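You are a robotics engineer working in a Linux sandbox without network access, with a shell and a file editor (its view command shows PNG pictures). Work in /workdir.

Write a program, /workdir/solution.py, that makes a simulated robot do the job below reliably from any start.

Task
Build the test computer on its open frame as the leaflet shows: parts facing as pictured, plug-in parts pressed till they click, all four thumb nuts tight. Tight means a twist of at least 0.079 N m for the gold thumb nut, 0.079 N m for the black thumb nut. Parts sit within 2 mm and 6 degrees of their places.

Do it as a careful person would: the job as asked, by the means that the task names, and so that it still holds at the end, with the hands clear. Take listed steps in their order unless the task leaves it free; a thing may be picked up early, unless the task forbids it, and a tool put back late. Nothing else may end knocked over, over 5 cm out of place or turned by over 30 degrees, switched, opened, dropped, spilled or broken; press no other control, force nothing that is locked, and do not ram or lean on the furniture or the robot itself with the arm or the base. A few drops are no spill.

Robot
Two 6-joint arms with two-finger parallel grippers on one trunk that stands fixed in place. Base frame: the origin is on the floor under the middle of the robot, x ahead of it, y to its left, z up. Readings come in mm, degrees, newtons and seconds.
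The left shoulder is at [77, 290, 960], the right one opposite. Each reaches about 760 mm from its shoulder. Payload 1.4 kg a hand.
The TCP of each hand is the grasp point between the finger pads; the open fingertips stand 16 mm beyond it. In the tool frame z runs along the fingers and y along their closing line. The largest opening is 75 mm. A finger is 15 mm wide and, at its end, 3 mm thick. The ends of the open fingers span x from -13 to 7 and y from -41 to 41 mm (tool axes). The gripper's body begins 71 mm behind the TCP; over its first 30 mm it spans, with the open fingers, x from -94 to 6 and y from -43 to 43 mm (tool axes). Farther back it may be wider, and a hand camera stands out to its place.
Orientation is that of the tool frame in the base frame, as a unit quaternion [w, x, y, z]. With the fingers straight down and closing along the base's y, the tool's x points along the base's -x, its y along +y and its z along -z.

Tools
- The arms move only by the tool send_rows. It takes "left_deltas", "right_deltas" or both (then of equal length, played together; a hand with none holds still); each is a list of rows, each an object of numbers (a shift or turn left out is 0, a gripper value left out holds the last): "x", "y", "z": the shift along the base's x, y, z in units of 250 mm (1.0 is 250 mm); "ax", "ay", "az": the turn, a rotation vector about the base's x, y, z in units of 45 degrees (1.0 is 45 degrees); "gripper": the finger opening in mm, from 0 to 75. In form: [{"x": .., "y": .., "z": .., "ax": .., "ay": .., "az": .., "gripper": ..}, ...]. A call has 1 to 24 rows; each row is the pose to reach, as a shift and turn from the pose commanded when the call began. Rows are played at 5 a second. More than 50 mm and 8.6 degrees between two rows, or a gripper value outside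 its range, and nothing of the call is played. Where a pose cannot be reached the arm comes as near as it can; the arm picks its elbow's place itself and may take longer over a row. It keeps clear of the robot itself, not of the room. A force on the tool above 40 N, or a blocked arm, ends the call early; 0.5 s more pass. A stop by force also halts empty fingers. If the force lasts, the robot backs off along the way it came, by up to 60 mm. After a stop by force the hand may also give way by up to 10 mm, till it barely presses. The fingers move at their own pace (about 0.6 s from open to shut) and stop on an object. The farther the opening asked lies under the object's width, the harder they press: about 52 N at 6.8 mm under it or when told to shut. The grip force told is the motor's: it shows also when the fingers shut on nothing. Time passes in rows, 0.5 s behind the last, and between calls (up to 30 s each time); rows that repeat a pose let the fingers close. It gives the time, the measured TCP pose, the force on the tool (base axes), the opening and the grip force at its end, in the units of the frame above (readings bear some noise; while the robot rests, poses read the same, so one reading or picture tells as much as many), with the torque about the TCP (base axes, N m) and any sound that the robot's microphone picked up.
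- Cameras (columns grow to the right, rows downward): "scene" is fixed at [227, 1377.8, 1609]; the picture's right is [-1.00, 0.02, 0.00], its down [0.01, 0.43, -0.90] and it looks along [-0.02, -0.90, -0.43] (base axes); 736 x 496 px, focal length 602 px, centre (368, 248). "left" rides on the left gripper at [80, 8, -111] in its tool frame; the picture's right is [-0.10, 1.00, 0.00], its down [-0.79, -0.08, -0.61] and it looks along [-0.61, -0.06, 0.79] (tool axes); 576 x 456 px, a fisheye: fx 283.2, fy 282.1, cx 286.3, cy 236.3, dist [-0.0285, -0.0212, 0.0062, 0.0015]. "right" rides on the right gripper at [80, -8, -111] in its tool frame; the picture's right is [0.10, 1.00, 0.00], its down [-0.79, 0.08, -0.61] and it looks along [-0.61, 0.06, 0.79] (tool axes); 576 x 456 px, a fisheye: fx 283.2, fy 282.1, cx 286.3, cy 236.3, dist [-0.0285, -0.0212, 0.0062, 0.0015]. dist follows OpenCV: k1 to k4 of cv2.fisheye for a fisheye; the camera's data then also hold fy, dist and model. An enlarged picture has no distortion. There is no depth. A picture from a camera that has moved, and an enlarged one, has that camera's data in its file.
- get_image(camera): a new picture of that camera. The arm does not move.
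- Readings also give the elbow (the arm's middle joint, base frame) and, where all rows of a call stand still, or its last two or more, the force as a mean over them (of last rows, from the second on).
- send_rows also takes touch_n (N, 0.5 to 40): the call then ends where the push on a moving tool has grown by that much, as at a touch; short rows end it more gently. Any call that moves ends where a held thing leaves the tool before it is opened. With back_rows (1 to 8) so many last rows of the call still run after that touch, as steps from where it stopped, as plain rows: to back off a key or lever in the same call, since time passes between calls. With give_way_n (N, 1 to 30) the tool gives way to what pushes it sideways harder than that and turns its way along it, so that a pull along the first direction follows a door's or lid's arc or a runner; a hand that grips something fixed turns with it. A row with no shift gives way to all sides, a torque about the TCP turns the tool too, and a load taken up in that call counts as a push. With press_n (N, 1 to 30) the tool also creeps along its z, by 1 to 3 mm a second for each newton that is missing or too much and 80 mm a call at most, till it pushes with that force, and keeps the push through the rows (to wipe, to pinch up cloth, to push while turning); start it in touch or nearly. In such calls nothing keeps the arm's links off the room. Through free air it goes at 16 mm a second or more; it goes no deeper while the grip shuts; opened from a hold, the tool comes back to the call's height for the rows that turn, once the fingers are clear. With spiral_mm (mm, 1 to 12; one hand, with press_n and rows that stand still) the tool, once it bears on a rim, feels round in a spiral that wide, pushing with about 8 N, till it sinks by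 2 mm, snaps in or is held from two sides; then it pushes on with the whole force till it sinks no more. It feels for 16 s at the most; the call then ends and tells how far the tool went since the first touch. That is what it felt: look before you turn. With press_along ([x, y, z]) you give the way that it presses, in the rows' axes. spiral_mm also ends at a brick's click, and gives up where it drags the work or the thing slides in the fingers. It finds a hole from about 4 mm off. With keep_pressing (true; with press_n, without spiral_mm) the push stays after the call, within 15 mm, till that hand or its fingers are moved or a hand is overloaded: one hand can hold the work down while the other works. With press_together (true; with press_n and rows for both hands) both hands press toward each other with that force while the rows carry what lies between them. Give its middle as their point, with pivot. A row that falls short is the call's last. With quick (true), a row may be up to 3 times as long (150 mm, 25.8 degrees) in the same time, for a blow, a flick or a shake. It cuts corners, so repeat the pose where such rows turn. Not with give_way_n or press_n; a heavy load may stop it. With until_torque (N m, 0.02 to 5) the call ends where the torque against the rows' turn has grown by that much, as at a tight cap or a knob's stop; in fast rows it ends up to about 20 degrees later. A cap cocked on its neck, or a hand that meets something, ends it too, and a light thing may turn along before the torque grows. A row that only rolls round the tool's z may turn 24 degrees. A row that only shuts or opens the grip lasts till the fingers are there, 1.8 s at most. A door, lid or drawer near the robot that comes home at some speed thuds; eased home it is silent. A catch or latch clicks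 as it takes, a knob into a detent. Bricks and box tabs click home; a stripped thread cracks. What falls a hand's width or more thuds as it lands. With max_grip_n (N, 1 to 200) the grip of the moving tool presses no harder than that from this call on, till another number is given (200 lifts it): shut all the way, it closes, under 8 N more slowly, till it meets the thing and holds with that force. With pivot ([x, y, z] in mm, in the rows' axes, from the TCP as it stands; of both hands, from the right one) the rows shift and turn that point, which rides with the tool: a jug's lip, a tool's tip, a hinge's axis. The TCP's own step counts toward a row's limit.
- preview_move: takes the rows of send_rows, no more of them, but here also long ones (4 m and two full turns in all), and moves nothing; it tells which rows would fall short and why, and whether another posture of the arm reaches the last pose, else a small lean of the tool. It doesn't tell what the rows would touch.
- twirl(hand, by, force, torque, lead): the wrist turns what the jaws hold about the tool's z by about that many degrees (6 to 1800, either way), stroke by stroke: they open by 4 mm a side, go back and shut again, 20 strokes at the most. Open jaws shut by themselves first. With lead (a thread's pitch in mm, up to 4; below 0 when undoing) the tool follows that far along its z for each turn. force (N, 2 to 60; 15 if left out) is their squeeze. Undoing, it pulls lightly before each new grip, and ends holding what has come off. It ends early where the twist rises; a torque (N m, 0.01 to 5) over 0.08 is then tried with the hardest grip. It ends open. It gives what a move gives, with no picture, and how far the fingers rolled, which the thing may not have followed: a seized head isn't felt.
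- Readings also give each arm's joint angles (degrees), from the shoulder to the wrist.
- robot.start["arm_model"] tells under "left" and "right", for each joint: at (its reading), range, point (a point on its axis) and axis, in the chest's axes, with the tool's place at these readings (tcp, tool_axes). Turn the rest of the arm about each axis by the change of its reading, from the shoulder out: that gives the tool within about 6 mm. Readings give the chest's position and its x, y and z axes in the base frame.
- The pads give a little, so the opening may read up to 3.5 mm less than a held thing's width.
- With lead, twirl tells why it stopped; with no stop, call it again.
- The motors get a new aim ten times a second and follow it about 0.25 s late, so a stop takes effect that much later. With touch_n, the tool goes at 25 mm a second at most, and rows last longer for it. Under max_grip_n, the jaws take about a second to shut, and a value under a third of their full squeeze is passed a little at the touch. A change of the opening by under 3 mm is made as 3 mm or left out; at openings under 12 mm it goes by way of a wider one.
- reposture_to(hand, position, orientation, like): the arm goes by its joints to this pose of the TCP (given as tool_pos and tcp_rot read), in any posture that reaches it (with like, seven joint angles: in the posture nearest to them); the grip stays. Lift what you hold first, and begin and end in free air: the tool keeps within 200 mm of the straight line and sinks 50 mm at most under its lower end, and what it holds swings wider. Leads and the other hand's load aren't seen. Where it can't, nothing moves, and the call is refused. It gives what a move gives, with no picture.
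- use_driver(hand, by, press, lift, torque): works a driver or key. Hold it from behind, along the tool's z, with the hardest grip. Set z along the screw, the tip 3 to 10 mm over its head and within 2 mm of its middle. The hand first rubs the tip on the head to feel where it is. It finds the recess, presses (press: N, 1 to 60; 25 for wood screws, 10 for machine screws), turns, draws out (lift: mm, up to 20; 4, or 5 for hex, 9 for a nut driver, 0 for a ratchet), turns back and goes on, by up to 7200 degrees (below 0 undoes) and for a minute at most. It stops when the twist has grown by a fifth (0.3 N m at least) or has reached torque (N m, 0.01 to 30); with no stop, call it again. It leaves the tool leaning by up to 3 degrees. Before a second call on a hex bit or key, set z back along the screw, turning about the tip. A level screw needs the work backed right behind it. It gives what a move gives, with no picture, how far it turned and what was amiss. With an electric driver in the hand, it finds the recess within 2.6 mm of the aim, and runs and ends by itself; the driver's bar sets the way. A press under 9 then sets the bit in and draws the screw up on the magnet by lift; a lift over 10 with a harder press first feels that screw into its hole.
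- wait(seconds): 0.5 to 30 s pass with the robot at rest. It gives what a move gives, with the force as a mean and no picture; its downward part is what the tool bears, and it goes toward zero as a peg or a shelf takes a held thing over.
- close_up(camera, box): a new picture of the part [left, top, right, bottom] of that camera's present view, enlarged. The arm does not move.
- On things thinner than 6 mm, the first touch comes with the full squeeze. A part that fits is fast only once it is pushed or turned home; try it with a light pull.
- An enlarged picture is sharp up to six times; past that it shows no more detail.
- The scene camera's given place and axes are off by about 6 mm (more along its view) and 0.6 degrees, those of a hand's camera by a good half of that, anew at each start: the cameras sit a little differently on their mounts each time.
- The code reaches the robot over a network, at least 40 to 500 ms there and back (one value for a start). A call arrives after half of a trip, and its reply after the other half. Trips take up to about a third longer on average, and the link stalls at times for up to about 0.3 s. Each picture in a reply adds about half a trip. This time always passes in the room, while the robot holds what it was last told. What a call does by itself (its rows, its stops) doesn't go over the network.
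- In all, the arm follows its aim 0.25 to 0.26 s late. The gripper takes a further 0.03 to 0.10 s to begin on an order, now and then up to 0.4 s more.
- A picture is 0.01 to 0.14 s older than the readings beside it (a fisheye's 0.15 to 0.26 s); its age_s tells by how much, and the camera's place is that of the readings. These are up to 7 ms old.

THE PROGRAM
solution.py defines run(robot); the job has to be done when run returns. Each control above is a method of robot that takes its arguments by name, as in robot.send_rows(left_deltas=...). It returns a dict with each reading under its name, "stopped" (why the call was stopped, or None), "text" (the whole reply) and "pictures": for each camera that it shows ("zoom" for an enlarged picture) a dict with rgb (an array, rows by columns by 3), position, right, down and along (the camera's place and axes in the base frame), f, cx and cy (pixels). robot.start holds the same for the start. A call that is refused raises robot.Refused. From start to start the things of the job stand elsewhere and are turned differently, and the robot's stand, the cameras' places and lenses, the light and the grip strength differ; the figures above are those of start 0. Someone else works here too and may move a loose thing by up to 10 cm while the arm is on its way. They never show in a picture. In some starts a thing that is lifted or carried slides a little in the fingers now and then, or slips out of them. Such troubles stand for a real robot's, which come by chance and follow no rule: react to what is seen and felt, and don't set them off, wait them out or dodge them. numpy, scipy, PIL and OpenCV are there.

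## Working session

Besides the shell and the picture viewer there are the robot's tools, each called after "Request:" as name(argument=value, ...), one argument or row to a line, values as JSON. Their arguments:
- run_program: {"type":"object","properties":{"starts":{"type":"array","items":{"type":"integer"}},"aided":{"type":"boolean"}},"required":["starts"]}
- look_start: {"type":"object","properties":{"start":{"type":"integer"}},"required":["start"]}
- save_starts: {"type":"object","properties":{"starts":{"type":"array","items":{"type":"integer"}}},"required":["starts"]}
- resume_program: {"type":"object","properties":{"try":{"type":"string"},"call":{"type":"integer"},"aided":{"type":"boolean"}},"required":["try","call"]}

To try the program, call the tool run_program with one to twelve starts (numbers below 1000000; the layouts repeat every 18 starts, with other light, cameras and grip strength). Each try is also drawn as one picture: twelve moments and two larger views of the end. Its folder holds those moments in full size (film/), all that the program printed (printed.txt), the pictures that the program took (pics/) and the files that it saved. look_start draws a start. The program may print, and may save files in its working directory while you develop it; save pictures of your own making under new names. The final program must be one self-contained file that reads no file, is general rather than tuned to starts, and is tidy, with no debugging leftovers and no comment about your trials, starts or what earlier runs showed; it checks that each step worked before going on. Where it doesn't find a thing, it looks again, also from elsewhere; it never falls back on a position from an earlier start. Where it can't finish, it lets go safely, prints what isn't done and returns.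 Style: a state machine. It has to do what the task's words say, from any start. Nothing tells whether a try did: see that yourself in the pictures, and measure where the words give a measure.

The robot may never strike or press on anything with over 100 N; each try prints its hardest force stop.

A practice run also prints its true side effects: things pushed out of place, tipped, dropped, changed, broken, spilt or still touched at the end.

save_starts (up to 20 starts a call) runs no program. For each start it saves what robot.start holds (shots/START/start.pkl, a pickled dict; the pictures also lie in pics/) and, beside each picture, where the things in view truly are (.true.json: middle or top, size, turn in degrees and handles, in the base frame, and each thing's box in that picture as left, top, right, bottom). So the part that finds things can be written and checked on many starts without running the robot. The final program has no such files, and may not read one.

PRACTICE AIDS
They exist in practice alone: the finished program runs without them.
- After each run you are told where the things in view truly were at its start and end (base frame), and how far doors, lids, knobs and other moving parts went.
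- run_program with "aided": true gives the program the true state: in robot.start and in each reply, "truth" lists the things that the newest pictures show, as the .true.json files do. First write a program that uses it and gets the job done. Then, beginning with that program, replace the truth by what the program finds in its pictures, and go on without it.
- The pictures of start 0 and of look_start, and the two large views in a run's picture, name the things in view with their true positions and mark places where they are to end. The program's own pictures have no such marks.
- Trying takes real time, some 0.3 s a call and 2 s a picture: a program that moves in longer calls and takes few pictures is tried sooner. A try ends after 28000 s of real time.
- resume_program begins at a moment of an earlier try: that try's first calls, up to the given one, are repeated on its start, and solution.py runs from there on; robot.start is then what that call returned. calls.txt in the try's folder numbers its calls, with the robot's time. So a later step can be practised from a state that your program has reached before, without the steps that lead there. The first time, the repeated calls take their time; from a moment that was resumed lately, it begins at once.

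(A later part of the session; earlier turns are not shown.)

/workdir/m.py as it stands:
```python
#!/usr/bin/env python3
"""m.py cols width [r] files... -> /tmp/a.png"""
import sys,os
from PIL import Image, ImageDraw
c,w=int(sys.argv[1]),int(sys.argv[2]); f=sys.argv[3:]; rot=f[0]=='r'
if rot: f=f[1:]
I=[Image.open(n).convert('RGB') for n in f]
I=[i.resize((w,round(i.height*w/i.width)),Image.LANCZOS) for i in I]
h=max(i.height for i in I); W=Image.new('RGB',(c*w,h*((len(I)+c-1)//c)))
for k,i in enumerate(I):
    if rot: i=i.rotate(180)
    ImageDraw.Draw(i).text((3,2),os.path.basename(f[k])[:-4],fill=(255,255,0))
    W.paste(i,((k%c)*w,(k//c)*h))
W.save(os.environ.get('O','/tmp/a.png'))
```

```bash
cd /workdir; cat src/g_sight.py
```

```text
# --------------------------------------------------------------------- scene

def in_holder(name, height=5.0, axes=None):
    return pose(np.add(RACK_AT, (*HOLDERS[name][:2], height)), axes)


STORED = [("mainboard", pose((0, 0, 21.6)), (1.5, 1.5, 0.3, 0.3, 0.3, 1.0)),
          ("processor", pose((-150, 60, 16)), (4, 4, 0.3, 0.5, 0.5, 7)),
          ("contact frame", pose((-150, -35, 16)), (8, 5, 1.5, 1, 8, 3)),
          ("memory", in_holder("near memory", 4, ry(3.4)), (0.5, 0.5, 0.5, 0.4, 3, 0.4)),
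          ("memory", in_holder("far memory", 4, ry(-3.4)), (0.5, 0.5, 0.5, 0.4, 3, 0.4)),
          ("power module", in_holder("power", 4), (0.5, 0.5, 0.5, 2, 0.5, 0.7)),
          ("drive", in_holder("drive", 4), (0.5, 1.0, 0.5, 2, 0.5, 0.7)),
          ("card", in_holder("card", 4), (0.5, 1.0, 0.5, 3, 0.5, 0.5)),
          ("cooler", in_holder("cooler", 4), (1, 1, 0.5, 1, 1, 1)),
          ("fan", in_holder("fan", 44), (1, 1, 0.5, 1, 2, 1))]
LANDMARKS = (("mainboard",), ("memory", "power module", "drive", "card"))
LOOSE = ["frame", "heat sink", "gold nut", "gold nut", "button", "black nut", "black nut"]
STILL, STANDING = np.zeros((6, 6)), variances((0.1, 0.1, 0.02, 0.02, 0.02, 0.05))
SETTLED, NUDGED = variances((0.8, 0.8, 0.1, 0.2, 0.2, 1.5)), variances((6.0, 6.0, 0.2, 0.1, 0.1, 4.0))
SLIDING, SLIPPED = variances((0.15, 0.05, 0.15, 0.08, 0.3, 0.08)), variances((5.0, 0.7, 5.0, 2.0, 14.0, 2.0))
UNSURE, TOPPLED = variances((1.5, 0.1, 1.5, 0.3, 1.5, 0.3)), variances((3.0, 3.0, 3.0, 6.0, 6.0, 5.0))
LYING, TILTED = np.array([1.0, 1.0, 0.3, 0.5, 0.5, 1.0]), np.array([1.0, 1.0, 4.0, 8.0, 8.0, 1.0])


def across_sight(view, point):
    return np.linalg.svd((point - view.eye[:3, 3])[None])[2][1:]


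def along_to(origin, ray, height):
    """Where a ray comes to a height."""
    return origin + ray * (height - origin[2]) / ray[2]


def settled(kind, frame, floor):
    """The resting pose into which a thing falls from a pose close to it."""
    best = None
    for rest, k in itertools.product(kind.rests, range(kind.repeats)):
        rest = rest @ pose(axes=rz(360 * k / kind.repeats))
        swing = frame[:3, :3] @ rest[:3, :3].T
        if best is None or swing[2, 2] > best[0]:
            best = swing[2, 2], pose(axes=rz(heading(swing))) @ rest
    lowest = kind.shape.corners[apply(frame, kind.shape.corners)[:, 2].argmin()]
    return shifted(best[1], np.r_[(apply(frame, lowest) - apply(best[1], lowest))[:2], floor])


class Scene:
    """The bench and all that is on it, kept up to date from the hands' pictures."""

    def __init__(self, robot):
        self.belief = Belief()
        self.arms = [Arm(robot, side, self.belief) for side in ("left", "right")]
        common = np.zeros((6, len(self.belief.covariance)))
        for arm in self.arms:
            common[:, arm.calibration.slot][:, Calibration.STAND] = lever(pose((500, 0, BENCH_TOP)), arm.chain.base).T
        self.belief.covariance += common.T @ variances((40, 40, 8, 0.7, 0.7, 2.5)) @ common
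        self.kinds = catalogue()
        self.mat = mat_model()
        self.bench = Thing("bench", Kind(joined([(self.mat, pose()), *trays()]), MAT, 0.0), self.belief)
        stocks = [[(self.kinds[name].shape, stored) for name, stored, _ in STORED if name in names] for names in LANDMARKS]
        self.landmarks = [Thing("tray", Kind(joined([tray, *stock]), TRAY, 0.0), self.belief) for tray, stock in zip(trays(), stocks)]
        self.fingers = Thing("fingers", Kind(hand_shape(75.0), FINGER, 0.0), self.belief)
        self.things = [Thing(name, self.kinds[name], self.belief) for name in [entry[0] for entry in STORED] + LOOSE]
        self.computer = self.named("frame")[0]

    def named(self, name):
        return [thing for thing in self.things if thing.name == name]

    def placed(self):
        return [thing for thing in self.things if thing.local is not None]

    def homes(self, thing):
        return [self.bench.pose @ stored for name, stored, _ in STORED if name == thing.name]

    def grounded(self, thing):
        """A thing's pose, raised out of the mat or tray if it has been measured a little too low."""
        floor = min(self.bare.heights(thing.middle), BENCH_TOP + 4.0)
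        return raised(thing.pose, max(floor - apply(thing.pose, thing.shape.corners)[:, 2].min(), 0.0))

    def is_loose(self, thing):
        """Whether a thing is out of the places in the trays."""
        return not any(gap(home, thing.pose)[0] < 25 and lean(thing.pose) < 25 for home in self.homes(thing))

    def distrust(self, point):
        """Has the things near a mishap measured anew when they next come into view."""
        for thing in self.placed():
            if thing.hand is None and thing is not self.computer and norm((thing.middle - point)[:2]) < thing.shape.radius + 70:
                self.belief.loosen(thing, SETTLED)
                thing.seen = False

    def bare(self):
        shoulders = Shape([box((100, 166), (-495, 495), (840, 895), None)])
        return Relief([(self.bench.shape, self.bench.pose), (shoulders, pose())])

    def relief(self, *without, extra=()):
        things = [(thing.shape, thing.pose) for thing in self.placed() if thing.hand is None and thing not in without]
        return Relief([*things, *extra], self.bare)

    def scenery(self, *without):
        """Shapes and poses of all that a camera may see."""
        hands = [(hand_shape(round(arm.opening, 1)), arm.tool) for arm in self.arms if self.fingers not in without]
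        if any(thing in self.landmarks for thing in without):
            return [(self.mat, self.bench.pose), *hands]
        return [(thing.shape, thing.pose) for thing in [self.bench, *self.placed()]
                if thing.local is not None and thing not in without] + hands

    # ---- measuring

    def match(self, arm, view, thing, change=STILL):
        """Fits a thing to a picture, as widely as the doubt about it and a change since the last look ask."""
        view.eye = arm.eye
        middle, radius = thing.middle, min(thing.shape.radius, 150.0)
        own = thing.rows(middle)[:, thing.slot]
        rows = thing.rows(middle) - arm.calibration.eye_rows(arm.posture, middle)
        sight = middle - view.eye[:3, 3]
        noise = variances([0.08] * 3 + [math.degrees(0.08 / radius)] * 3) + own @ change @ own.T
        noise[:3, :3] += np.outer(sight, sight) * (0.14 / radius + 1.0 / radius ** 2) ** 2
        match = Match([view], thing.shape, thing.pose, self.belief.doubt(rows) + noise, self.scenery(thing)).solve()
        match.rows, match.change, match.colours = rows, change, match.colouring()
        match.quality = math.sqrt(match.support * match.colours) * (match.count >= 8)
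        match.good = match.quality >= np.interp(min(match.doubt, 0.6 * match.moved + 0.5), (1.0, 4.0), (0.3, 0.42)) and match.surprise < 7.0
        return match

    def adopt(self, thing, match):
        self.belief.loosen(thing, match.change)
        self.belief.learn(match.rows, match.prior, match.twist, match.covariance)

    def measure(self, arm, view, thing, change=STILL, upset=None, least=0.0):
        """Measures a thing that may have moved a little or, if that fits clearly better, a good deal."""
        match = self.match(arm, view, thing, change)
        if upset is not None and (match.quality < 0.62 or match.surprise > 4.0):
            wide = self.match(arm, view, thing, upset)
            match = wide if wide.good and (wide.quality > match.quality + 0.06 or not match.good) else match
        good = match.good and match.quality >= least
        trace("measure", thing.name + "*" * (match.change is upset), match, good, view, self)
        if good and not (thing.hand is arm and thing.seen and match.moved < 0.1):
            self.adopt(thing, match)
            view.eye, thing.seen = arm.eye, True
        return good

    def exposure(self, view, thing, frame=None):
        """The share of a thing that is in a picture and not hidden."""
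        points = apply(thing.pose if frame is None else frame, thing.shape.edges.mean(1)[::len(thing.shape.edges) // 60 + 1])
        reach = np.linalg.norm(points - view.eye[:3, 3], axis=1)
        depth = cast(self.scenery(thing), view.eye[:3, 3], unit(points - view.eye[:3, 3]))[0]
        return np.mean(view.shows(view.project(points)) & (depth > reach - 5))

    def zoom(self, arm, points, margin=10.0):
        """An enlarged picture of some points and their surroundings."""
        lens = arm.lens
        lens.eye = arm.eye
        pixels = lens.project(np.asarray(points))
        low, high = pixels.min(0), pixels.max(0)
        least = max(48.0 * (lens.rays((low + high) / 2) @ lens.eye[:3, 2]) ** 2, 16.0)
        half = min(max((high - low).max() / 2 + margin / lens.grain(np.mean(points, axis=0)), least), 200.0)
        middle = np.clip((low + high) / 2, half + 1, lens.size - half - 1)
        return self.picture(arm, [*(middle - half), *(middle + half)])

    def picture(self, arm, box=None):
        """A new picture, with its exposure and tint set by what is known to be in it."""
        view = arm.picture(box)
        if arm.oriented:
            pixels = np.stack(np.meshgrid(*(np.linspace(4, size - 5, 24) for size in view.size)), -1).reshape(-1, 2)
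            _, colour, normal, _ = cast(self.scenery(), view.eye[:3, 3], view.rays(pixels))
            expected, seen = shaded(colour, normal), sample(view.blurred(1.5), pixels)
            good = ~np.isnan(expected[:, 0]) & (likeness(seen, expected) > 0.25) & view.shows(pixels)
            if good.sum() > 40:
                view.rgb, view.blurs = view.rgb * np.float32(np.median((expected[good] + 5) / (seen[good] + 5), axis=0)), {}
        return view

    def look_at(self, arm, thing, change=STILL, upset=None, least=0.0):
        """Measures a thing in an enlarged picture."""
        doubt = self.belief.doubt(thing.rows(thing.middle) - arm.calibration.eye_rows(arm.posture, thing.middle)) + change
        margin = (8.0 if upset is None else 14.0) + min(1.5 * math.sqrt(np.trace(doubt[:3, :3])), 30.0)
        return self.measure(arm, self.zoom(arm, apply(thing.pose, thing.shape.corners), margin), thing, change, upset, least)

    # ---- getting to know the cameras and the bench

    def calibrate(self, arm):
        """Learns from the fingers how the camera sits, and from the mat how it tints."""
        view = arm.picture()
        pixels = np.stack(np.meshgrid(*(np.arange(0, size, 4) for size in view.size)), -1).reshape(-1, 2)
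        colours = sample(view.rgb, pixels[view.rays(pixels)[:, 2] < -0.5])
        mat = colours[likeness(colours, np.array(MAT, float)) > 0.5]
        if len(mat) > 200:
            arm.gain = arm.gain * MAT / np.median(mat, axis=0)
        self.fingers.shape = hand_shape(round(arm.opening, 1))
        self.fingers.put(pose(), STILL, arm)
        tips = [(x, y * (arm.opening / 2 + 10), z) for x, z in ((7, TIP), (-30, -20)) for y in (-1, 1)]
        return self.measure(arm, self.zoom(arm, apply(arm.tool, tips)), self.fingers)

    def orient(self, arm):
        """Finds the trays in an arm's first pictures, with the help of the parts stored on them."""
        view, board = arm.picture(), self.kinds["mainboard"]
        if self.bench.local is None:
            arm.oriented = any(self.try_bench(arm, view, pixel) for pixel in self.spots(view, board, board.marks[0], None))
            for thing, (_, stored, spread) in zip(self.things, STORED if arm.oriented else ()):
                thing.put(self.bench.pose @ stored, variances(spread))
            return
        for tray in sorted(self.landmarks, key=lambda tray: view.grain(tray.middle)):
            view.eye = arm.eye
            if self.exposure(view, tray) > 0.75 and view.grain(tray.middle) < 1.7:
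                arm.oriented |= self.look_at(arm, tray, least=0.55)

    def try_bench(self, arm, view, pixel):
        """Takes a green patch for the mainboard on its tray, and sees whether that fits."""
        stored, before = STORED[0][1], self.belief.covariance.copy()
        point = view.on_level(pixel, BENCH_TOP + stored[2, 3])
        for thing in (self.bench, *self.landmarks):
            thing.put(pose(point - stored[:3, 3]), STILL)
        self.belief.tie(across_sight(view, point) @ arm.calibration.eye_rows(arm.posture, point)[:3], np.eye(2) * 20.0 ** 2)
        if not self.look_at(arm, self.landmarks[0], least=0.58):
            self.bench.local, self.belief.covariance = None, before
            return False
        offset = arm.calibration.values[:3] * (1, 1, 0)
        for thing in (self.bench, *self.landmarks):
            thing.local = shifted(thing.local, -offset)
        for each in self.arms:
            each.calibration.values[:3] -= offset
        return True

    # ---- finding things

    def ground(self, view):
        """For a grid of pixels: the colours expected, and where nothing new can be made out."""
        grid = np.stack(np.meshgrid(*(np.arange(0, size, 2) for size in view.size)), -1)
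        x, y, _ = np.moveaxis(apply(inverse(self.bench.pose), view.on_level(grid, BENCH_TOP + 20)), -1, 0)
        inside = (x > BENCH_X[0] - 60) & (x < 330) & (y > BENCH_Y[0] - 50) & (y < BENCH_Y[1] + 30) & view.shows(grid)
        expected = np.full((*inside.shape, 3), np.nan)
        _, colour, normal, _ = cast(self.scenery(), view.eye[:3, 3], view.rays(grid[inside]))
        expected[inside] = shaded(colour, normal)
        return expected

    def spots(self, view, kind, mark, expected):
        """Pixels where a patch of a telling colour shows that nothing known accounts for, the likeliest first."""
        seen = view.blurred(0.7)[::2, ::2]
        like = likeness(seen, mark.colour)
        if expected is not None and kind.shape.radius < 20:
            like = np.maximum(like, likeness(seen, 0.75 * mark.colour + 0.25 * expected))
        mask = like > 0.4
        if expected is not None:
            known = np.isnan(expected[..., 0]) | (likeness(np.nan_to_num(expected), mark.colour) > 0.4)
            mask &= (like > likeness(seen, expected)) & ~known
        size = 1 + 2 * (kind.shape.radius > 40)
        mask = cv2.morphologyEx(mask.astype(np.uint8), cv2.MORPH_OPEN, np.ones((2, 2) if size == 1 else (size, size)))
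        mask = cv2.morphologyEx(mask, cv2.MORPH_CLOSE, np.ones((size, size)))
        _, _, stats, centres = cv2.connectedComponentsWithStats(mask)
        found = []
        for cells, pixel in zip(stats[1:, cv2.CC_STAT_AREA], 2 * centres[1:]):
            area = cells * (2 * view.grain(view.on_level(pixel, BENCH_TOP + 10))) ** 2
            if 0.1 * mark.patch < area < min(6 * kind.shape.radius ** 2, 12 * mark.patch) and view.rays(pixel)[2] < -0.25:
                found.append((abs(math.log(area / mark.patch)), pixel))
        return [pixel for _, pixel in sorted(found, key=lambda entry: entry[0])]

    def clues(self, view, thing, expected):
        """Marks and pixels worth a closer look. A thing that was lost may show any of its colours, not far from where it was."""
        kind = thing.kind
        if thing.last is None:
            return [(kind.marks[0], pixel) for pixel in self.spots(view, kind, kind.marks[0], expected)[:4]]
        found = [(gap(pose(view.on_level(pixel, BENCH_TOP + 10)), thing.last)[0] + 25 * rank, mark, pixel)
                 for mark in kind.marks for rank, pixel in enumerate(self.spots(view, kind, mark, expected))]
        return [(mark, pixel) for far, mark, pixel in sorted(found, key=lambda entry: entry[0])[:5] if far < 400 or kind.shape.radius < 20]

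    def support(self, point):
        """Height of what lies under a point."""
        fixed = [(thing.shape, thing.pose) for thing in (self.bench, self.computer) if thing.local is not None]
        offsets = np.array([(0, 0, 0), (4, 0, 0), (-4, 0, 0), (0, 4, 0), (0, -4, 0)])
        drops = [cast(fixed, np.r_[point[:2], BENCH_TOP + 300] + offset, -UP[None])[0][0] for offset in offsets]
        return BENCH_TOP + 300 - min(np.median(drops), 300.0)

    def resting(self, kind, mark, origin, ray):
        """Poses on level ground that put a coloured patch on a ray, each with the rank of the side that it rests on."""
        for rank, rest in enumerate(kind.rests):
            height = apply(rest, mark.at)[2]
            floor = self.support(along_to(origin, ray, BENCH_TOP + height))
            for yaw in range(0, 360 // kind.repeats if abs(rest[2, 2]) > 0.99 else 360, 30):
                frame = pose(axes=rz(yaw)) @ rest
                yield shifted(frame, along_to(origin, ray, floor + height) - apply(frame, mark.at)), rank

    def guesses(self, view, thing, mark, ray):
        """Rated poses on level ground that put a coloured patch near a ray: the best ones, and the best on each side."""
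        kind, others, random, rated = thing.kind, self.scenery(thing), np.random.default_rng(0), []
        for frame, rank in self.resting(kind, mark, view.eye[:3, 3], ray):
            jitter = random.normal(size=(48, 6)) * (*[0.1 * kind.shape.radius + 0.5] * 2, 0, 0, 0, 8)
            frames = twisted(frame, apply(frame, kind.shape.middle), jitter * (np.arange(48) > 0)[:, None])
            scores = Pattern(view, kind.shape, frame, others).rate(frames)
            rated.append((scores.max(), frames[scores.argmax()], rank))
        rated.sort(key=lambda entry: -entry[0] * (1.0 if entry[2] == 0 else 0.96))
        ranks = [rank for *_, rank in rated]
        rated = [entry[:2] for k, entry in enumerate(rated) if k < 3 or ranks[:k].count(ranks[k]) < 1 + (len(kind.rests) < 4)]
        return sorted(rated, key=lambda entry: -entry[0])[:8]

    def evidence(self, view, thing, point):
        return Evidence(view, thing.shape, self.scenery(thing), point)

    def tumbled(self, view, thing, mark, ray):
        """Rated poses of a fallen thing near a ray, which may lean on whatever is there."""
        kind, origin, ground, random = thing.kind, view.eye[:3, 3], self.relief(thing), np.random.default_rng(0)
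        point = origin + ray * min(cast(self.scenery(thing), origin, ray[None])[0][0] - 8.0, 900.0)
        evidence, radius = self.evidence(view, thing, point), kind.shape.radius
        probes = kind.shape.middle + radius * np.array([UP, -UP] + [(1, 0, 0)] * (kind.repeats == 1))

        def bettered(frames, count, spread, keep):
            jitter = random.normal(size=(count, len(frames), 6)) * spread * np.repeat((0.12 * radius, 9.0), 3)
            jitter[0], jitter[:count // 3, :, 3:5] = 0.0, 0.0
            tries = twisted(frames, placed(frames, kind.shape.middle[None])[:, 0], jitter)
            tries = ground.lowered(kind, tries.reshape(-1, 4, 4), ray)
            gains = evidence.rate(tries)[0]
            best = gains.reshape(count, -1).argmax(0) * len(frames) + np.arange(len(frames))
            best = best[spaced(placed(tries[best], probes).reshape(len(best), -1), np.argsort(-gains[best]), 0.6 * radius, keep)]
            return tries[best], gains[best]

        axes = [rz(yaw) @ rest[:3, :3] for rest in kind.rests for yaw in range(0, 360, 15)] * 3
        axes = np.concatenate([axes, Rotation.random(1200, random_state=0).as_matrix()])
        frames = np.array([pose(point - each @ mark.at, each) for each in axes])
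        for stage in ((3, 1.2, 50), (30, 1.0, 24), (40, 0.7, 12), (50, 0.4, 12)):
            frames, gains = bettered(frames, *stage)
        flips = [turned_about(pose(), kind.shape.middle, flip) for flip in Rotation.create_group("O").as_matrix()]
        frames = np.concatenate([frames, frames[0] @ np.array(flips)])
        for stage in ((24, 0.4, 10), (50, 0.2, 4)):
            frames, gains = bettered(frames, *stage)
        return [(gain, frame) for gain, frame in zip(gains, frames) if gain >= gains[0] - 0.3 * abs(gains[0])]

    def try_pose(self, arm, view, thing, frame, spread):
        """Fits a thing from a guess that was read off this picture. Gives the fit and the belief that goes with it."""
        before = self.belief.covariance.copy()
        thing.put(frame, variances(spread * (80, 80, 1, 1, 1, 10)))
        rows = thing.rows(thing.middle) - arm.calibration.eye_rows(arm.posture, thing.middle)
        self.belief.tie(across_sight(view, thing.middle) @ rows[:3], np.eye(2) * (0.06 * thing.shape.radius + 0.6) ** 2)
        match = self.match(arm, view, thing)
        match.belief, self.belief.covariance, thing.local = self.belief.covariance, before, None
        return match

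    def identify(self, arm, view, thing, mark, pixel):
        """Looks whether a coloured patch is the thing, and how it lies. One that was lost may lean on something."""
        ray, fallen = view.rays(pixel), thing.last is not None and thing is not self.computer
        guess, least = (self.tumbled, (0.15, 0.25)) if fallen else (self.guesses, (0.25, 0.35))
        guesses = guess(view, thing, mark, ray)
        trace("guess", thing.name, guesses[0][0], apply(guesses[0][1], thing.shape.middle))
        if guesses[0][0] < least[0]:
            return False
        if thing.shape.radius < 90 * view.grain(guesses[0][1][:3, 3]):
            view = self.zoom(arm, apply(guesses[0][1], thing.shape.corners), 0.5 * thing.shape.radius)
            guesses = guess(view, thing, mark, ray)
            trace("guess", thing.name, guesses[0][0], apply(guesses[0][1], thing.shape.middle))
            if guesses[0][0] < least[1]:
                return False
        if fallen and guesses[0][0] > 0.7:
            guesses += self.guesses(view, thing, mark, ray)
        return self.recognise(arm, view, thing, [frame for _, frame in guesses], 30 < thing.shape.radius < 120)

    def recognise(self, arm, view, thing, frames, tilted):
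        """Takes the thing to be where it best fits a picture from some guesses, if it fits well."""
        spreads = [TILTED if tilted or gap(frame, settled(thing.kind, frame, 0.0))[1] > 3 else LYING for frame in frames]
        matches = [self.try_pose(arm, view, thing, frame, spread) for frame, spread in zip(frames, spreads)]
        best = max(matches, key=lambda match: match.quality + 0.03 * (lean(match.frame) < 30))
        least = 0.56 if thing.shape.radius < 20 else 0.52
        if thing.last is not None:
            gain, area = np.ravel(self.evidence(view, thing, apply(best.frame, thing.shape.middle)).rate(best.frame[None]))
            least += np.interp(gain / (area + 0.05), (0.0, 0.2, 0.5, 1.2), (0.2, 0.06, 0.0, -0.05))
            trace("   cand", [(round(m.quality, 2), round(lean(m.frame))) for m in matches], gain / (area + 0.05), area, least)
        good = best.quality >= least and self.exposure(view, thing, best.frame) > 0.65
        trace("identify", thing.name, best, good, view, self)
        if good:
            self.belief.covariance, thing.local, thing.hand, thing.seen = best.belief, best.guess, None, True
            self.adopt(thing, best)
        return good

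    def look_back(self, arm, thing):
        """Looks closely for a lost thing: as it last stood, back in its holder, and anywhere near."""
        view = self.zoom(arm, [(*thing.last[:2, 3], BENCH_TOP + 15)], thing.shape.radius + 50.0)
        frames = [home for home in self.homes(thing) if all(gap(home, other.pose)[0] > 10 for other in self.placed())]
        points = apply(thing.last, thing.kind.skin)
        fall = max((points[:, 2] - self.relief().heights(points)).min(), 0.0)
        frames = [frame for frame in frames + [raised(thing.last, -fall)] * int(fall < 25) if self.exposure(view, thing, frame) > 0.65]
        if not (frames and self.recognise(arm, view, thing, frames, True)):
            self.find_missing(arm, view)

    def plainly_shown(self, view, thing):
        return view.grain(thing.middle) < 0.25 + 0.1 * min(thing.shape.radius, 14.0) and self.exposure(view, thing) > 0.7

    def looks_right(self, view, thing):
        """Whether the colours in a wide picture are much as the thing should make them."""
        jitter = np.random.default_rng(0).normal(size=(60, 6)) * (2.5, 2.5, 0.5, 0, 0, 1)
        pattern = Pattern(view, thing.shape, thing.pose, self.scenery(thing))
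        return pattern.rate(twisted(thing.pose, thing.middle, jitter)).max() > 0.42

    def scan(self, arm):
        """Takes a wide picture, checks what is known against it and looks in it for what is missing."""
        view = self.picture(arm)
        for thing in sorted(self.things, key=lambda thing: -thing.shape.radius):
            if thing.local is not None and thing.hand is None and self.plainly_shown(view, thing):
                if not (thing.seen and self.looks_right(view, thing)):
                    if not self.look_at(arm, thing, SETTLED if thing.seen else STILL, NUDGED if thing.seen else None, 0.38):
                        thing.forget()
                    view.eye = arm.eye
        self.find_missing(arm, view)

    def find_missing(self, arm, view):
        expected = None
        for thing in sorted(self.things, key=lambda thing: -thing.shape.radius):
            if thing.local is None:
                expected = self.ground(view) if expected is None else expected
                if any(self.identify(arm, view, thing, *clue) for clue in self.clues(view, thing, expected)):
                    expected, view.eye = None, arm.eye
```

```bash
cd /workdir/runs/051_start27; ../../m.py 3 520 m197.jpg m199.jpg m201.jpg m202.jpg m204.jpg m205.jpg
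```

```text
(no output)
```

View /tmp/a.png

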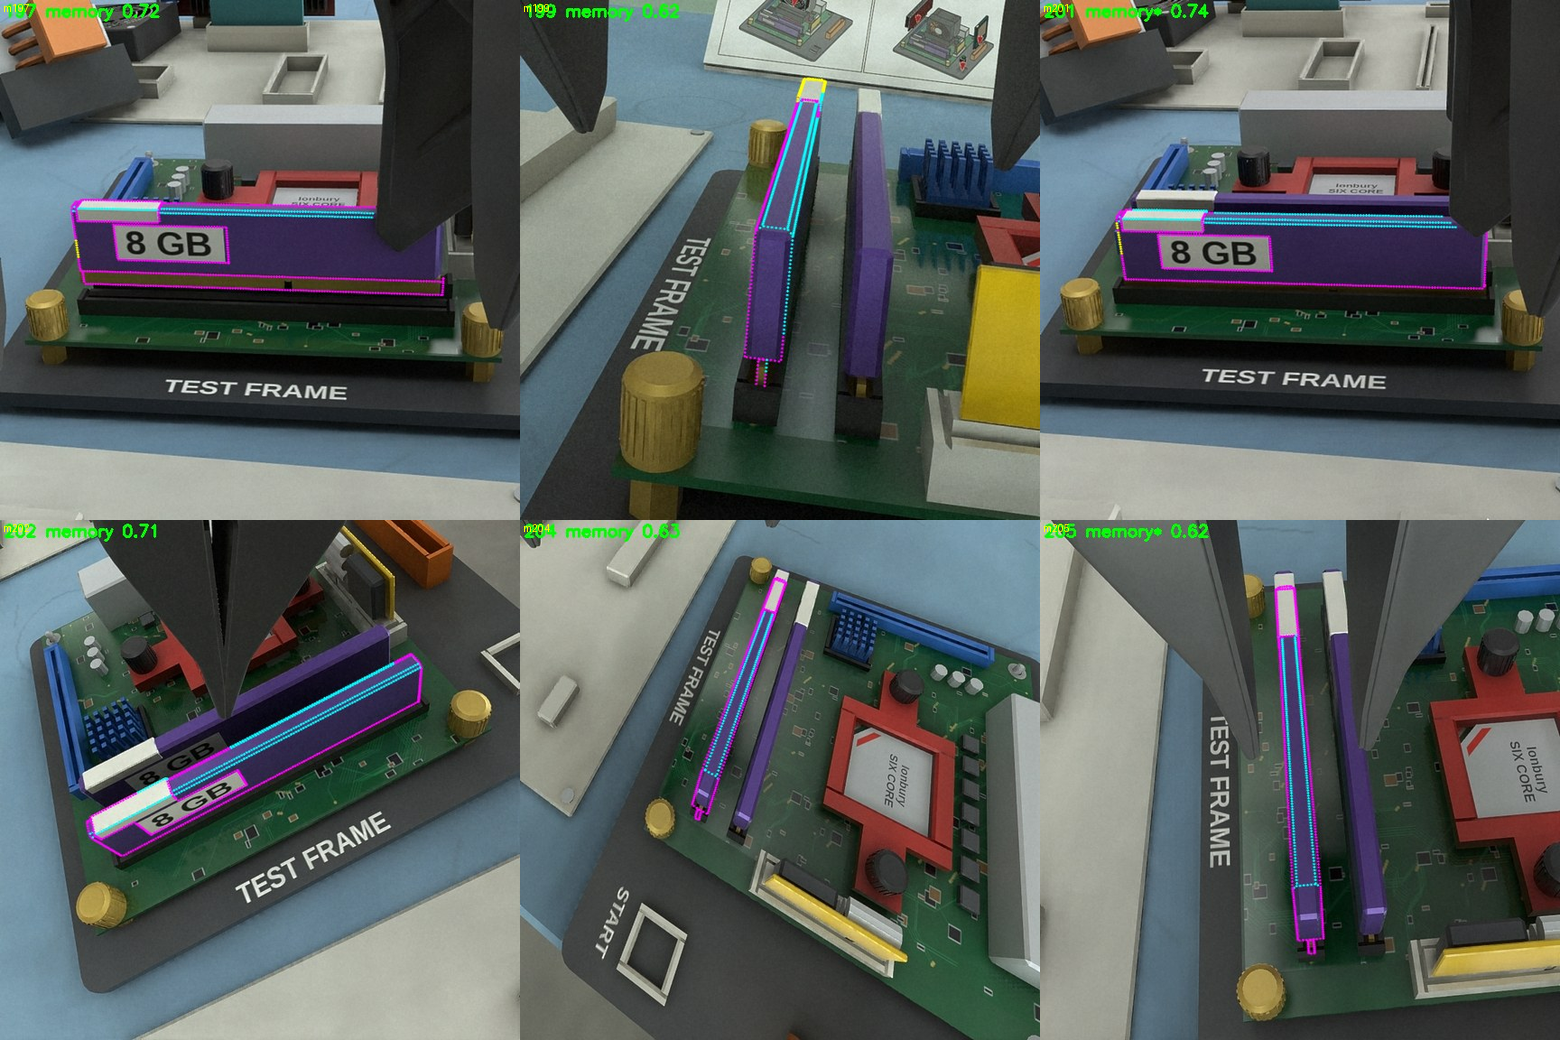

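```bash
cd /workdir; awk '/checkpoint 1346 /,/checkpoint 1420 /' runs/051_start27/printed.txt | cut -c1-170 | head -90
```

```text
== checkpoint 1346 deliver card t=3287 real=4637
witness [33.65 31.4  88.37 33.45 91.03  2.8 ]
361 meas frame         ok  q0.63 s0.60 c0.66 n170 su3.2 tw[ 2.4  1.7  0.7  0.3 -0.2  0.3] @[498.   73.9 741.1]
362 meas card          ok  q0.64 s0.73 c0.56 n394 su1.0 tw[-0.3  0.3 -0.7  0.5 -0.1 -0.2] @[586.2  57.5 775.3]
363 meas frame         ok  q0.54 s0.53 c0.56 n140 su1.0 tw[ 0.3  0.2  0.1  0.1  0.1 -0.2] @[495.9  72.6 740.6]
364 meas card          ok  q0.53 s0.69 c0.41 n362 su0.9 tw[ 0.1  0.8  0.8 -0.4 -0.  -0.1] @[586.4  58.2 776.1]
365 meas frame         ok  q0.64 s0.62 c0.66 n165 su2.4 tw[-0.6 -0.6  0.2 -0.   0.  -0.1] @[495.   71.8 740.7]
366 meas card          ok  q0.63 s0.72 c0.56 n397 su0.8 tw[-0.  -0.2 -0.2  0.1  0.1  0.1] @[591.9  59.6 769.9]
367 meas frame         ok  q0.54 s0.55 c0.53 n156 su0.6 tw[ 0.1  0.1 -0.  -0.   0.  -0. ] @[495.6  72.3 740.4]
368 meas card          ok  q0.49 s0.68 c0.35 n331 su0.9 tw[ 0.2  0.3  1.  -0.2 -0.2 -0.2] @[592.2  59.9 771. ]
hover [-0.06 -0.22] 7.8 7.84 [-0.1  -0.23 -0.64  0.77 -0.01 -0.26]
lower [-0.27  0.06] [5.42 5.43] [ 0.6  1.4 -1.3] 
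lower [ 0.13 -0.27] [1.44 2.09] [-1.6 -0.1 -1. ] 
bear 6.0 [-0.48 -0.26] [-0.71 -0.44] [0.9 0.4 4.1] 
bear 12.0 [-2.15 -1.48] [-3.23 -2.99] [-0.8  0.1  9. ] 
bear 14.34 [-2.55 -1.76] [-4.75 -4.08] [-0.1  0.1 12.5] 
== checkpoint 1362 check card t=3329 real=4720
369 meas frame         ok  q0.63 s0.67 c0.60 n186 su2.4 tw[ 0.2 -1.  -1.   0.1  0.   0. ] @[495.7  71.4 739.4]
370 meas card*         ok  q0.51 s0.58 c0.44 n610 su1.7 tw[2.5 1.9 1.  1.7 8.1 0.1] @[589.3  62.5 768.5]
371 meas frame         ok  q0.51 s0.54 c0.48 n146 su1.0 tw[ 0.2 -0.1 -0.  -0.   0.   0. ] @[495.8  71.9 740.4]
372 meas card*         ok  q0.54 s0.72 c0.40 n370 su1.5 tw[ 2.5 -0.9 -2.9 -4.5 -1.7 -1.2] @[592.9  58.9 765.2]
inspect [0.78 1.49] 0.08 4.16
== checkpoint 1365 press card t=3330 real=4725
373 meas frame         ok  q0.59 s0.59 c0.60 n182 su1.6 tw[-0.4  1.3  0.3  0.1  0.1 -0. ] @[495.   73.6 740.8]
374 meas card          ok  q0.48 s0.53 c0.43 n549 su1.6 tw[-1.1 -0.1  0.6  0.5 -0.3  1. ] @[592.   59.  765.8]
   #1374 send_rows [] stopped in row 6 (left hand): the arm was blocked (hand on something outside); the commanded pose is now the measured one []
== checkpoint 1377 check card t=3364 real=4762
375 meas frame         ok  q0.57 s0.59 c0.55 n172 su1.2 tw[-0.4 -0.6  0.  -0.1  0.1 -0.2] @[495.2  71.5 740.5]
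376 meas card*         ok  q0.46 s0.53 c0.40 n536 su1.7 tw[ 3.8  0.  -1.  -1.8  6.7 -0.4] @[591.7  58.5 766.2]
inspect [ 1.06 -0.9 ] 1.8 4.34
== checkpoint 1379 press card t=3366 real=4767
377 meas frame         ok  q0.59 s0.61 c0.58 n173 su2.6 tw[0.4 1.2 0.5 0.1 0.  0.2] @[496.1  73.5 741. ]
378 meas card          ok  q0.48 s0.55 c0.41 n568 su0.8 tw[ 0.1  0.3 -0.2 -0.   0.   0.1] @[591.8  58.8 766.1]
   #1387 send_rows [] stopped in row 6 (left hand): the arm was blocked (hand on something outside); the commanded pose is now the measured one []
== checkpoint 1390 check card t=3393 real=4806
379 meas frame         ok  q0.57 s0.58 c0.56 n181 su1.5 tw[-1.  -0.5  0.2 -0.   0.2 -0.1] @[494.5  71.7 740.7]
380 meas card*         ok  q0.46 s0.54 c0.39 n534 su1.7 tw[ 3.8  0.  -0.6 -1.9  6.4 -0.5] @[591.8  58.5 766.5]
inspect [ 1.1  -0.83] 2.07 4.75
== checkpoint 1392 press card t=3394 real=4811
381 meas frame         ok  q0.61 s0.61 c0.60 n171 su1.5 tw[ 0.3  0.7  0.3  0.1 -0.   0.1] @[496.   73.  740.8]
382 meas card          ok  q0.48 s0.53 c0.44 n569 su1.0 tw[ 0.1  0.4 -0.4 -0.1  0.1  0.1] @[591.9  58.9 766. ]
   #1400 send_rows [] stopped in row 6 (left hand): the arm was blocked (hand on something outside); the commanded pose is now the measured one []
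== checkpoint 1403 check card t=3420 real=4849
383 meas frame         ok  q0.58 s0.61 c0.55 n185 su1.0 tw[-0.4 -0.6 -0.  -0.   0.1 -0.1] @[495.2  71.6 740.5]
384 meas card*         ok  q0.44 s0.54 c0.37 n533 su1.6 tw[ 3.5  0.5 -0.6 -2.5  5.9 -0.5] @[591.8  58.6 766.3]
inspect [ 1.04 -0.83] 1.46 5.04
Trouble in 'check': the card does not sit right
== checkpoint 1405 recover card t=3422 real=4852
choose card
== checkpoint 1406 coax card t=3426 real=4856
coax card drag left -44.28 0.0 [ 71.42 -40.83   0.  ] [663.21  17.75 766.32]
== checkpoint 1406 drag card t=3426 real=4856
385 meas card          ok  q0.44 s0.74 c0.26 n337 su1.5 tw[ 0.6  1.8 -0.8  0.4  0.   0.4] @[592.4  60.6 765.5]
dragged [ 71.42 -40.83   0.  ] [ 60.14 -24.37 -37.61] [-1.8  1.4  0.7]
386 meas card          BAD q0.07 s0.14 c0.03 n463 su1.6 tw[  7.6   4.7   1.   -0.5   0.3 -10.2] @[670.4  24.3 767.4]
== checkpoint 1417 search card t=3452 real=4908
guess card 1.73 [600.23  67.87 812.03]
guess card 1.67 [601.01  58.91 810.84]
   cand [(0.49, 7), (0.4, 87), (0.28, 91), (0.32, 96), (0.42, 82), (0.36, 85), (0.29, 97), (0.23, 155), (0.2, 64), (0.1, 90)] 1.08 0.95 0.48
387 iden card          ok  q0.49 s0.66 c0.36 n458 su2.2 tw[ 3.2  1.9 -8.3  1.1  6.3  2.3] @[591.9  60.7 765. ]
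choose card
== checkpoint 1421 coax card t=3458 real=4920
coax card drag left -43.11 0.0 [ 65.06 -35.49   0.  ] [657.79  24.8  766.05]
== checkpoint 1421 drag card t=3458 real=4920
388 meas card          ok  q0.49 s0.63 c0.38 n310 su0.6 tw[-0.5  0.5 -0.3  0.1  0.4 -0. ] @[592.   60.9 765.8]
dragged [ 65.06 -35.49   0.  ] [ 54.81 -18.47 -34.61] [-1.8  1.4  2.2]
389 meas card          BAD q0.11 s0.16 c0.08 n565 su3.2 tw[ -3.3  16.8  -0.3  -0.2   0.6 -23.7] @[655.   46.5 765.9]
== checkpoint 1432 search card t=3489 real=4970
guess card 2.2 [602.39  63.29 807.08]
guess card 2.33 [599.38  65.25 809.39]
   cand [(0.51, 8), (0.31, 169), (0.29, 100), (0.23, 98), (0.35, 78), (0.28, 170), (0.26, 97), (0.16, 76), (0.14, 77)] 1.03 1.15 0.48
390 iden card          ok  q0.51 s0.65 c0.40 n448 su1.7 tw[ 6.1 -5.8 -7.1  1.7  2.8 -1.5] @[592.7  59.2 765. ]
choose card
== checkpoint 1436 coax card t=3497 real=4985
coax card drag left -32.84 0.0 [23.91 -9.18  0.  ] [617.37  49.68 765.81]
== checkpoint 1436 drag card t=3497 real=4986
391 meas card          ok  q0.49 s0.52 c0.47 n456 su1.5 tw[-1.3  0.9 -0.3  0.4 -0.4  0.2] @[592.4  60.  765.4]
dragged [23.91 -9.18  0.  ] [ 25.    -8.69 -16.97] [-1.8  0.7  1.9]
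392 meas card          ok  q0.55 s0.68 c0.45 n402 su3.5 tw[-26.2   8.9  -0.    0.5  -0.9  -0.3] @[591.8  58.9 765.6]
choose card
== checkpoint 1448 coax card t=3535 real=5030
coax card drag left -44.02 0.0 [ 70.61 -38.61   0.  ] [663.05  20.03 765.72]
== checkpoint 1448 drag card t=3535 real=5031
393 meas card          ok  q0.46 s0.68 c0.31 n268 su4.1 tw[ 0.1  2.9 -0.8 -1.4  0.6  2.6] @[592.2  60.1 765. ]
dragged [ 70.61 -38.61   0.  ] [ 58.89 -24.15 -36.59] [-1.4  0.8  1.7]
394 meas card          BAD q0.10 s0.19 c0.05 n593 su1.2 tw[-6.8  4.5 -0.9  0.6  0.9  0.1] @[655.6  25.  765. ]
== checkpoint 1460 search card t=3566 real=5088
== checkpoint 1463 search card t=3573 real=5094
guess card 1.78 [586.82  60.36 813.25]
guess card 1.72 [596.9   74.04 807.12]
```

```bash
cd /workdir; awk '/checkpoint 1337 /,/checkpoint 1378 /' runs/051_start34/printed.txt | cut -c1-170 | head -70; grep -n "def card_model" -A22 src/d_models.py; grep -n "def board_model" -A30 src/d_models.py
```

```text
== checkpoint 1337 deliver card t=3195 real=4286
witness [ 13.01  17.65 104.24  44.28  66.95 -55.75]
301 meas frame         ok  q0.53 s0.57 c0.50 n214 su0.7 tw[ 0.2  0.4  0.2  0.  -0.1  0.1] @[476.1  96.9 740.7]
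302 meas card          ok  q0.55 s0.59 c0.51 n370 su0.9 tw[-0.8  0.1 -0.5 -0.2 -0.3 -0.3] @[455.5   1.8 789.3]
303 meas frame         ok  q0.52 s0.56 c0.49 n99 su0.9 tw[-0.   0.3  0.5  0.  -0.2  0.1] @[476.   96.8 741. ]
304 meas card          ok  q0.57 s0.59 c0.55 n696 su1.4 tw[ 0.8  0.5  1.   0.  -0.7  0.3] @[456.7   2.3 790.3]
305 meas frame         ok  q0.50 s0.54 c0.47 n220 su0.5 tw[-0.2  0.1 -0.1  0.   0.   0. ] @[475.7  96.7 740.4]
306 meas card          ok  q0.55 s0.60 c0.50 n352 su1.6 tw[-0.5  0.1 -0.1  0.1  0.1 -0.2] @[455.3  -0.7 777.5]
307 meas frame         ok  q0.55 s0.55 c0.55 n70 su1.0 tw[ 0.   0.1 -0.3 -0.  -0.1 -0. ] @[475.9  96.6 740.2]
308 meas card          ok  q0.57 s0.56 c0.58 n634 su1.2 tw[ 0.4  0.4 -0.   0.2  0.1  0.3] @[455.8  -0.1 777.5]
hover [0.77 1.98] 13.58 13.98 [-0.13  0.06  0.26 -0.23  0.26  0.22]
hover [-0.5   0.56] 12.46 12.73 [ 0.    0.17 -0.23  0.3   0.02  0.22]
lower [ 0.4  -0.71] [5.61 5.69] [-0.6  0.4 -1.7] 
lower [-0.05 -0.58] [2.39 2.48] [ 0.7 -0.2  1.9] 
bear 6.0 [ 0.98 -0.24] [1.74 1.8 ] [ 0.1 -0.3  4.2] 
bear 12.0 [1.9  0.17] [0.7 1.1] [ 0.6 -0.3  9.3] 
bear 18.0 [ 2.44 -0.49] [-0.09  0.32] [ 0.4 -0.2 16.5] 
bear 23.0 [ 2.59 -2.24] [-1.03 -0.45] [-0.6  0.6 20.2] 
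bear 27.0 [ 4.61 -3.78] [-3.67 -2.4 ] [-1.6  0.7 24.6] 
== checkpoint 1357 check card t=3245 real=4383
309 meas frame         ok  q0.49 s0.54 c0.45 n214 su0.7 tw[-0.1  0.3 -0.   0.  -0.   0.1] @[475.7  96.9 740.4]
310 meas card*         ok  q0.53 s0.58 c0.48 n568 su1.7 tw[-0.5 -2.7 -0.9  8.   2.4 -0.2] @[454.5   3.9 767.2]
311 meas frame         ok  q0.60 s0.58 c0.61 n83 su1.6 tw[ 0.  -0.5  0.3  0.1 -0.  -0.1] @[475.8  96.3 740.8]
312 meas card          ok  q0.54 s0.58 c0.51 n551 su3.1 tw[ 1.5 -0.1 -0.5 -0.1 -0.3  0.2] @[456.1   3.7 766.5]
inspect [ 0.58 -2.61] 0.8 4.5
== checkpoint 1360 press card t=3246 real=4390
313 meas frame         ok  q0.58 s0.61 c0.56 n156 su1.7 tw[-0.1 -0.6  1.2 -0.1 -0.1 -0.1] @[475.7  95.9 741.7]
314 meas card          ok  q0.50 s0.57 c0.43 n575 su1.8 tw[ 0.3  0.  -0.6 -0.1 -0.1  0.1] @[456.2   3.6 765.8]
press 14.0 [2.68 3.07 0.97] [ 0.18 -0.28  0.51] [-0.1 -0.3 13.5] 
press 21.0 [ 2.69 13.55 -1.27] [ 2.5  -0.48  0.73] [-0.7 -1.6 18.1] 
press 27.0 [ 1.63 13.24 -3.77] [ 2.68 -0.17  0.73] [-0.7 -1.3 25.3] 
press 31.0 [ 1.24 13.14 -5.36] [2.77 0.07 0.72] [ 0.2 -1.9 29.7] 
press 31.31 [ 0.86 13.13 -7.35] [2.7  0.15 0.72] [ 0.2 -1.9 29.4] 
== checkpoint 1376 check card t=3290 real=4465
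315 meas frame         ok  q0.56 s0.59 c0.53 n187 su3.1 tw[ 2.2  2.7  2.5  0.5 -0.3 -0.1] @[478.2  99.8 743. ]
316 meas card          ok  q0.50 s0.52 c0.48 n415 su5.2 tw[-0.4 -2.1 -5.6  2.3  0.6 -0.1] @[455.4   0.8 761.4]
inspect [ 0.68 -0.21] -3.61 -2.58
== checkpoint 1378 press card t=3292 real=4468
146:def card_model():
147-    return Shape([box((-72, 70.2), (-0.8, 0.8), (9.3, 68), (128, 60, 62)), box((-42.5, 42.5), (-0.8, 0.8), (0, 9.3), CONTACTS),
148-                  box((-66, 43.5), (0.8, 15.9), (16.2, 66), BLACK), box((70.2, 71.2), (-1.8, 17), (9.6, 77.4), SILVER),
149-                  box((57, 70.2), (0.8, 12.1), (24, 52.6), (42, 74, 125))])
150-
151-
152-CRADLE_AT = (-34.0, 0.0, 28.0)
153-
154-
155-def cooler_model():
156-    x = CRADLE_AT[0]
157-    solids = [box((-18.5, 18.5), (-18.5, 18.5), (0, 13), COPPER),
158-              box((-17.9, 17.9), (-39.9, 39.9), (35.5, 103.8), (140, 142, 143)),
159-              box((-17.9, 17.9), (-39.9, 39.9), (103.8, 105.8), GREY),
160-              *well(x, 0, (31.8, 86.6), (26, 46), 3, BLACK, BEVEL), box(span(x, 31.8), (-43.3, 43.3), (26, 28), BLACK)]
161-    for side in (1, -1):
162-        solids += [rod(11 * k, side * 26, 6.6, (105.8, 107.9), COPPER, sides=8, start=22.5) for k in (-1, 0, 1)]
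163-        solids += [box((-14.3, 14.3), sorted(side * np.array(ys)), zs, None, sharp=False)
164-                   for ys, zs in (((8.5, 19), (13, 20)), ((12, 27), (20, 27)), ((19, 29.5), (27, 35.5)))]
165-    return Shape(solids)
166-
167-
168-def fan_model():
46:def board_model():
47-    """Origin: the middle of the top face."""
48-    x, y = CPU_AT
49-    solids = [box((-85, 85), (-85, 85), (-1.6, 0), GREEN), box((61.5, 85.4), (-59.7, 44.2), (0, 28.2), SILVER),
50-              box(span(x, 41), span(y, 41), (0, 2.9), WHITE), box(span(x, 32.8), span(y, 32.8), (0, 3), (105, 94, 62)),
51-              prism([(x - 20.6, y + 20.6), (x - 13.4, y + 20.6), (x - 20.6, y + 13.4)], (0, 5.1), (150, 58, 50)),
52-              *well(-13, 53, (26.5, 26.5), (0, 4.8), 3, BLACK, BEVEL), box(span(-13, 25), span(53, 25), (0, 1), GREY),
53-              *well(16, 76, (91.8, 8.3), (0, 10.3), 3, BLUE, BEVEL), box(span(16, 90), span(76, 6), (0, 1), BLUE),
54-              *well(-4, -76, (56.8, 14.8), (0, 10.9), 3.1, WHITE, BEVEL), box(span(-4, 55), span(-76, 12), (0, 1), WHITE)]
55-    solids += [box(span(53.1, 7.3), span(-44 + 11 * k, 7.3), (0, 4.2), GREY) for k in range(7)]
56-    solids += [rod(36 + 9 * k, 55, 6.4, (0, 7.9), SILVER, sides=10) for k in range(3)]
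57-    for slot in (-44, -63):
58-        solids += well(slot, 0, (8.3, 139.7), (0, 6.9), 3, BLACK, BEVEL)
59-        solids.append(box(span(slot, 6), span(0, 138), (0, 1), PITCH))
60-    for side in (1, -1):
61-        solids += threaded_stud(x, y + side * STUD_SPREAD, (0, 5.9, 19.6), (110, 112, 110), 8.6, 0)
62-        solids.append(wall(span(x, 46.8), span(y + side * 21.9, 3), (0, 5.5), WHITE, (0, -side), BEVEL))
63-        for end in (1, -1):
64-            solids += [wall(span(x + end * 21.9, 3), span(y + side * 17.2, 12.4), (0, 5.5), WHITE, (-end, 0), BEVEL),
65-                       rod(end * HOLE_SPREAD, side * HOLE_SPREAD, 9.5, (0, 0.05), SILVER),
66-                       rod(end * HOLE_SPREAD, side * HOLE_SPREAD, 4.6, (0, 0.08), (85, 88, 85))]
67-    return Shape(solids)
68-
69-
70-def processor_model():
71-    def cut(half, corner):
72-        return [(half, half), (corner - half, half), (-half, half - corner), (-half, -half), (half, -half)]
73-
74-    stripe = [(-16.6, 5.7), (-5.7, 16.6), (-9.4, 16.6), (-16.6, 9.4)]
75-    return Shape([prism(cut(20, 7), (0, 1.6), GREEN), prism(cut(18.5, 7.3), (1.6, 4.7), SILVER),
76-                  prism(stripe, (4.7, 4.75), SCARLET)])
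```

```bash
cd /workdir/runs; ../m.py 3 520 051_start27/m368.jpg 051_start27/m370.jpg 051_start27/m372.jpg 051_start27/m374.jpg 051_start27/m380.jpg 051_start27/m387.jpg 051_start34/m312.jpg 051_start34/m314.jpg 051_start34/m324.jpg
```

```text
(no output)
```

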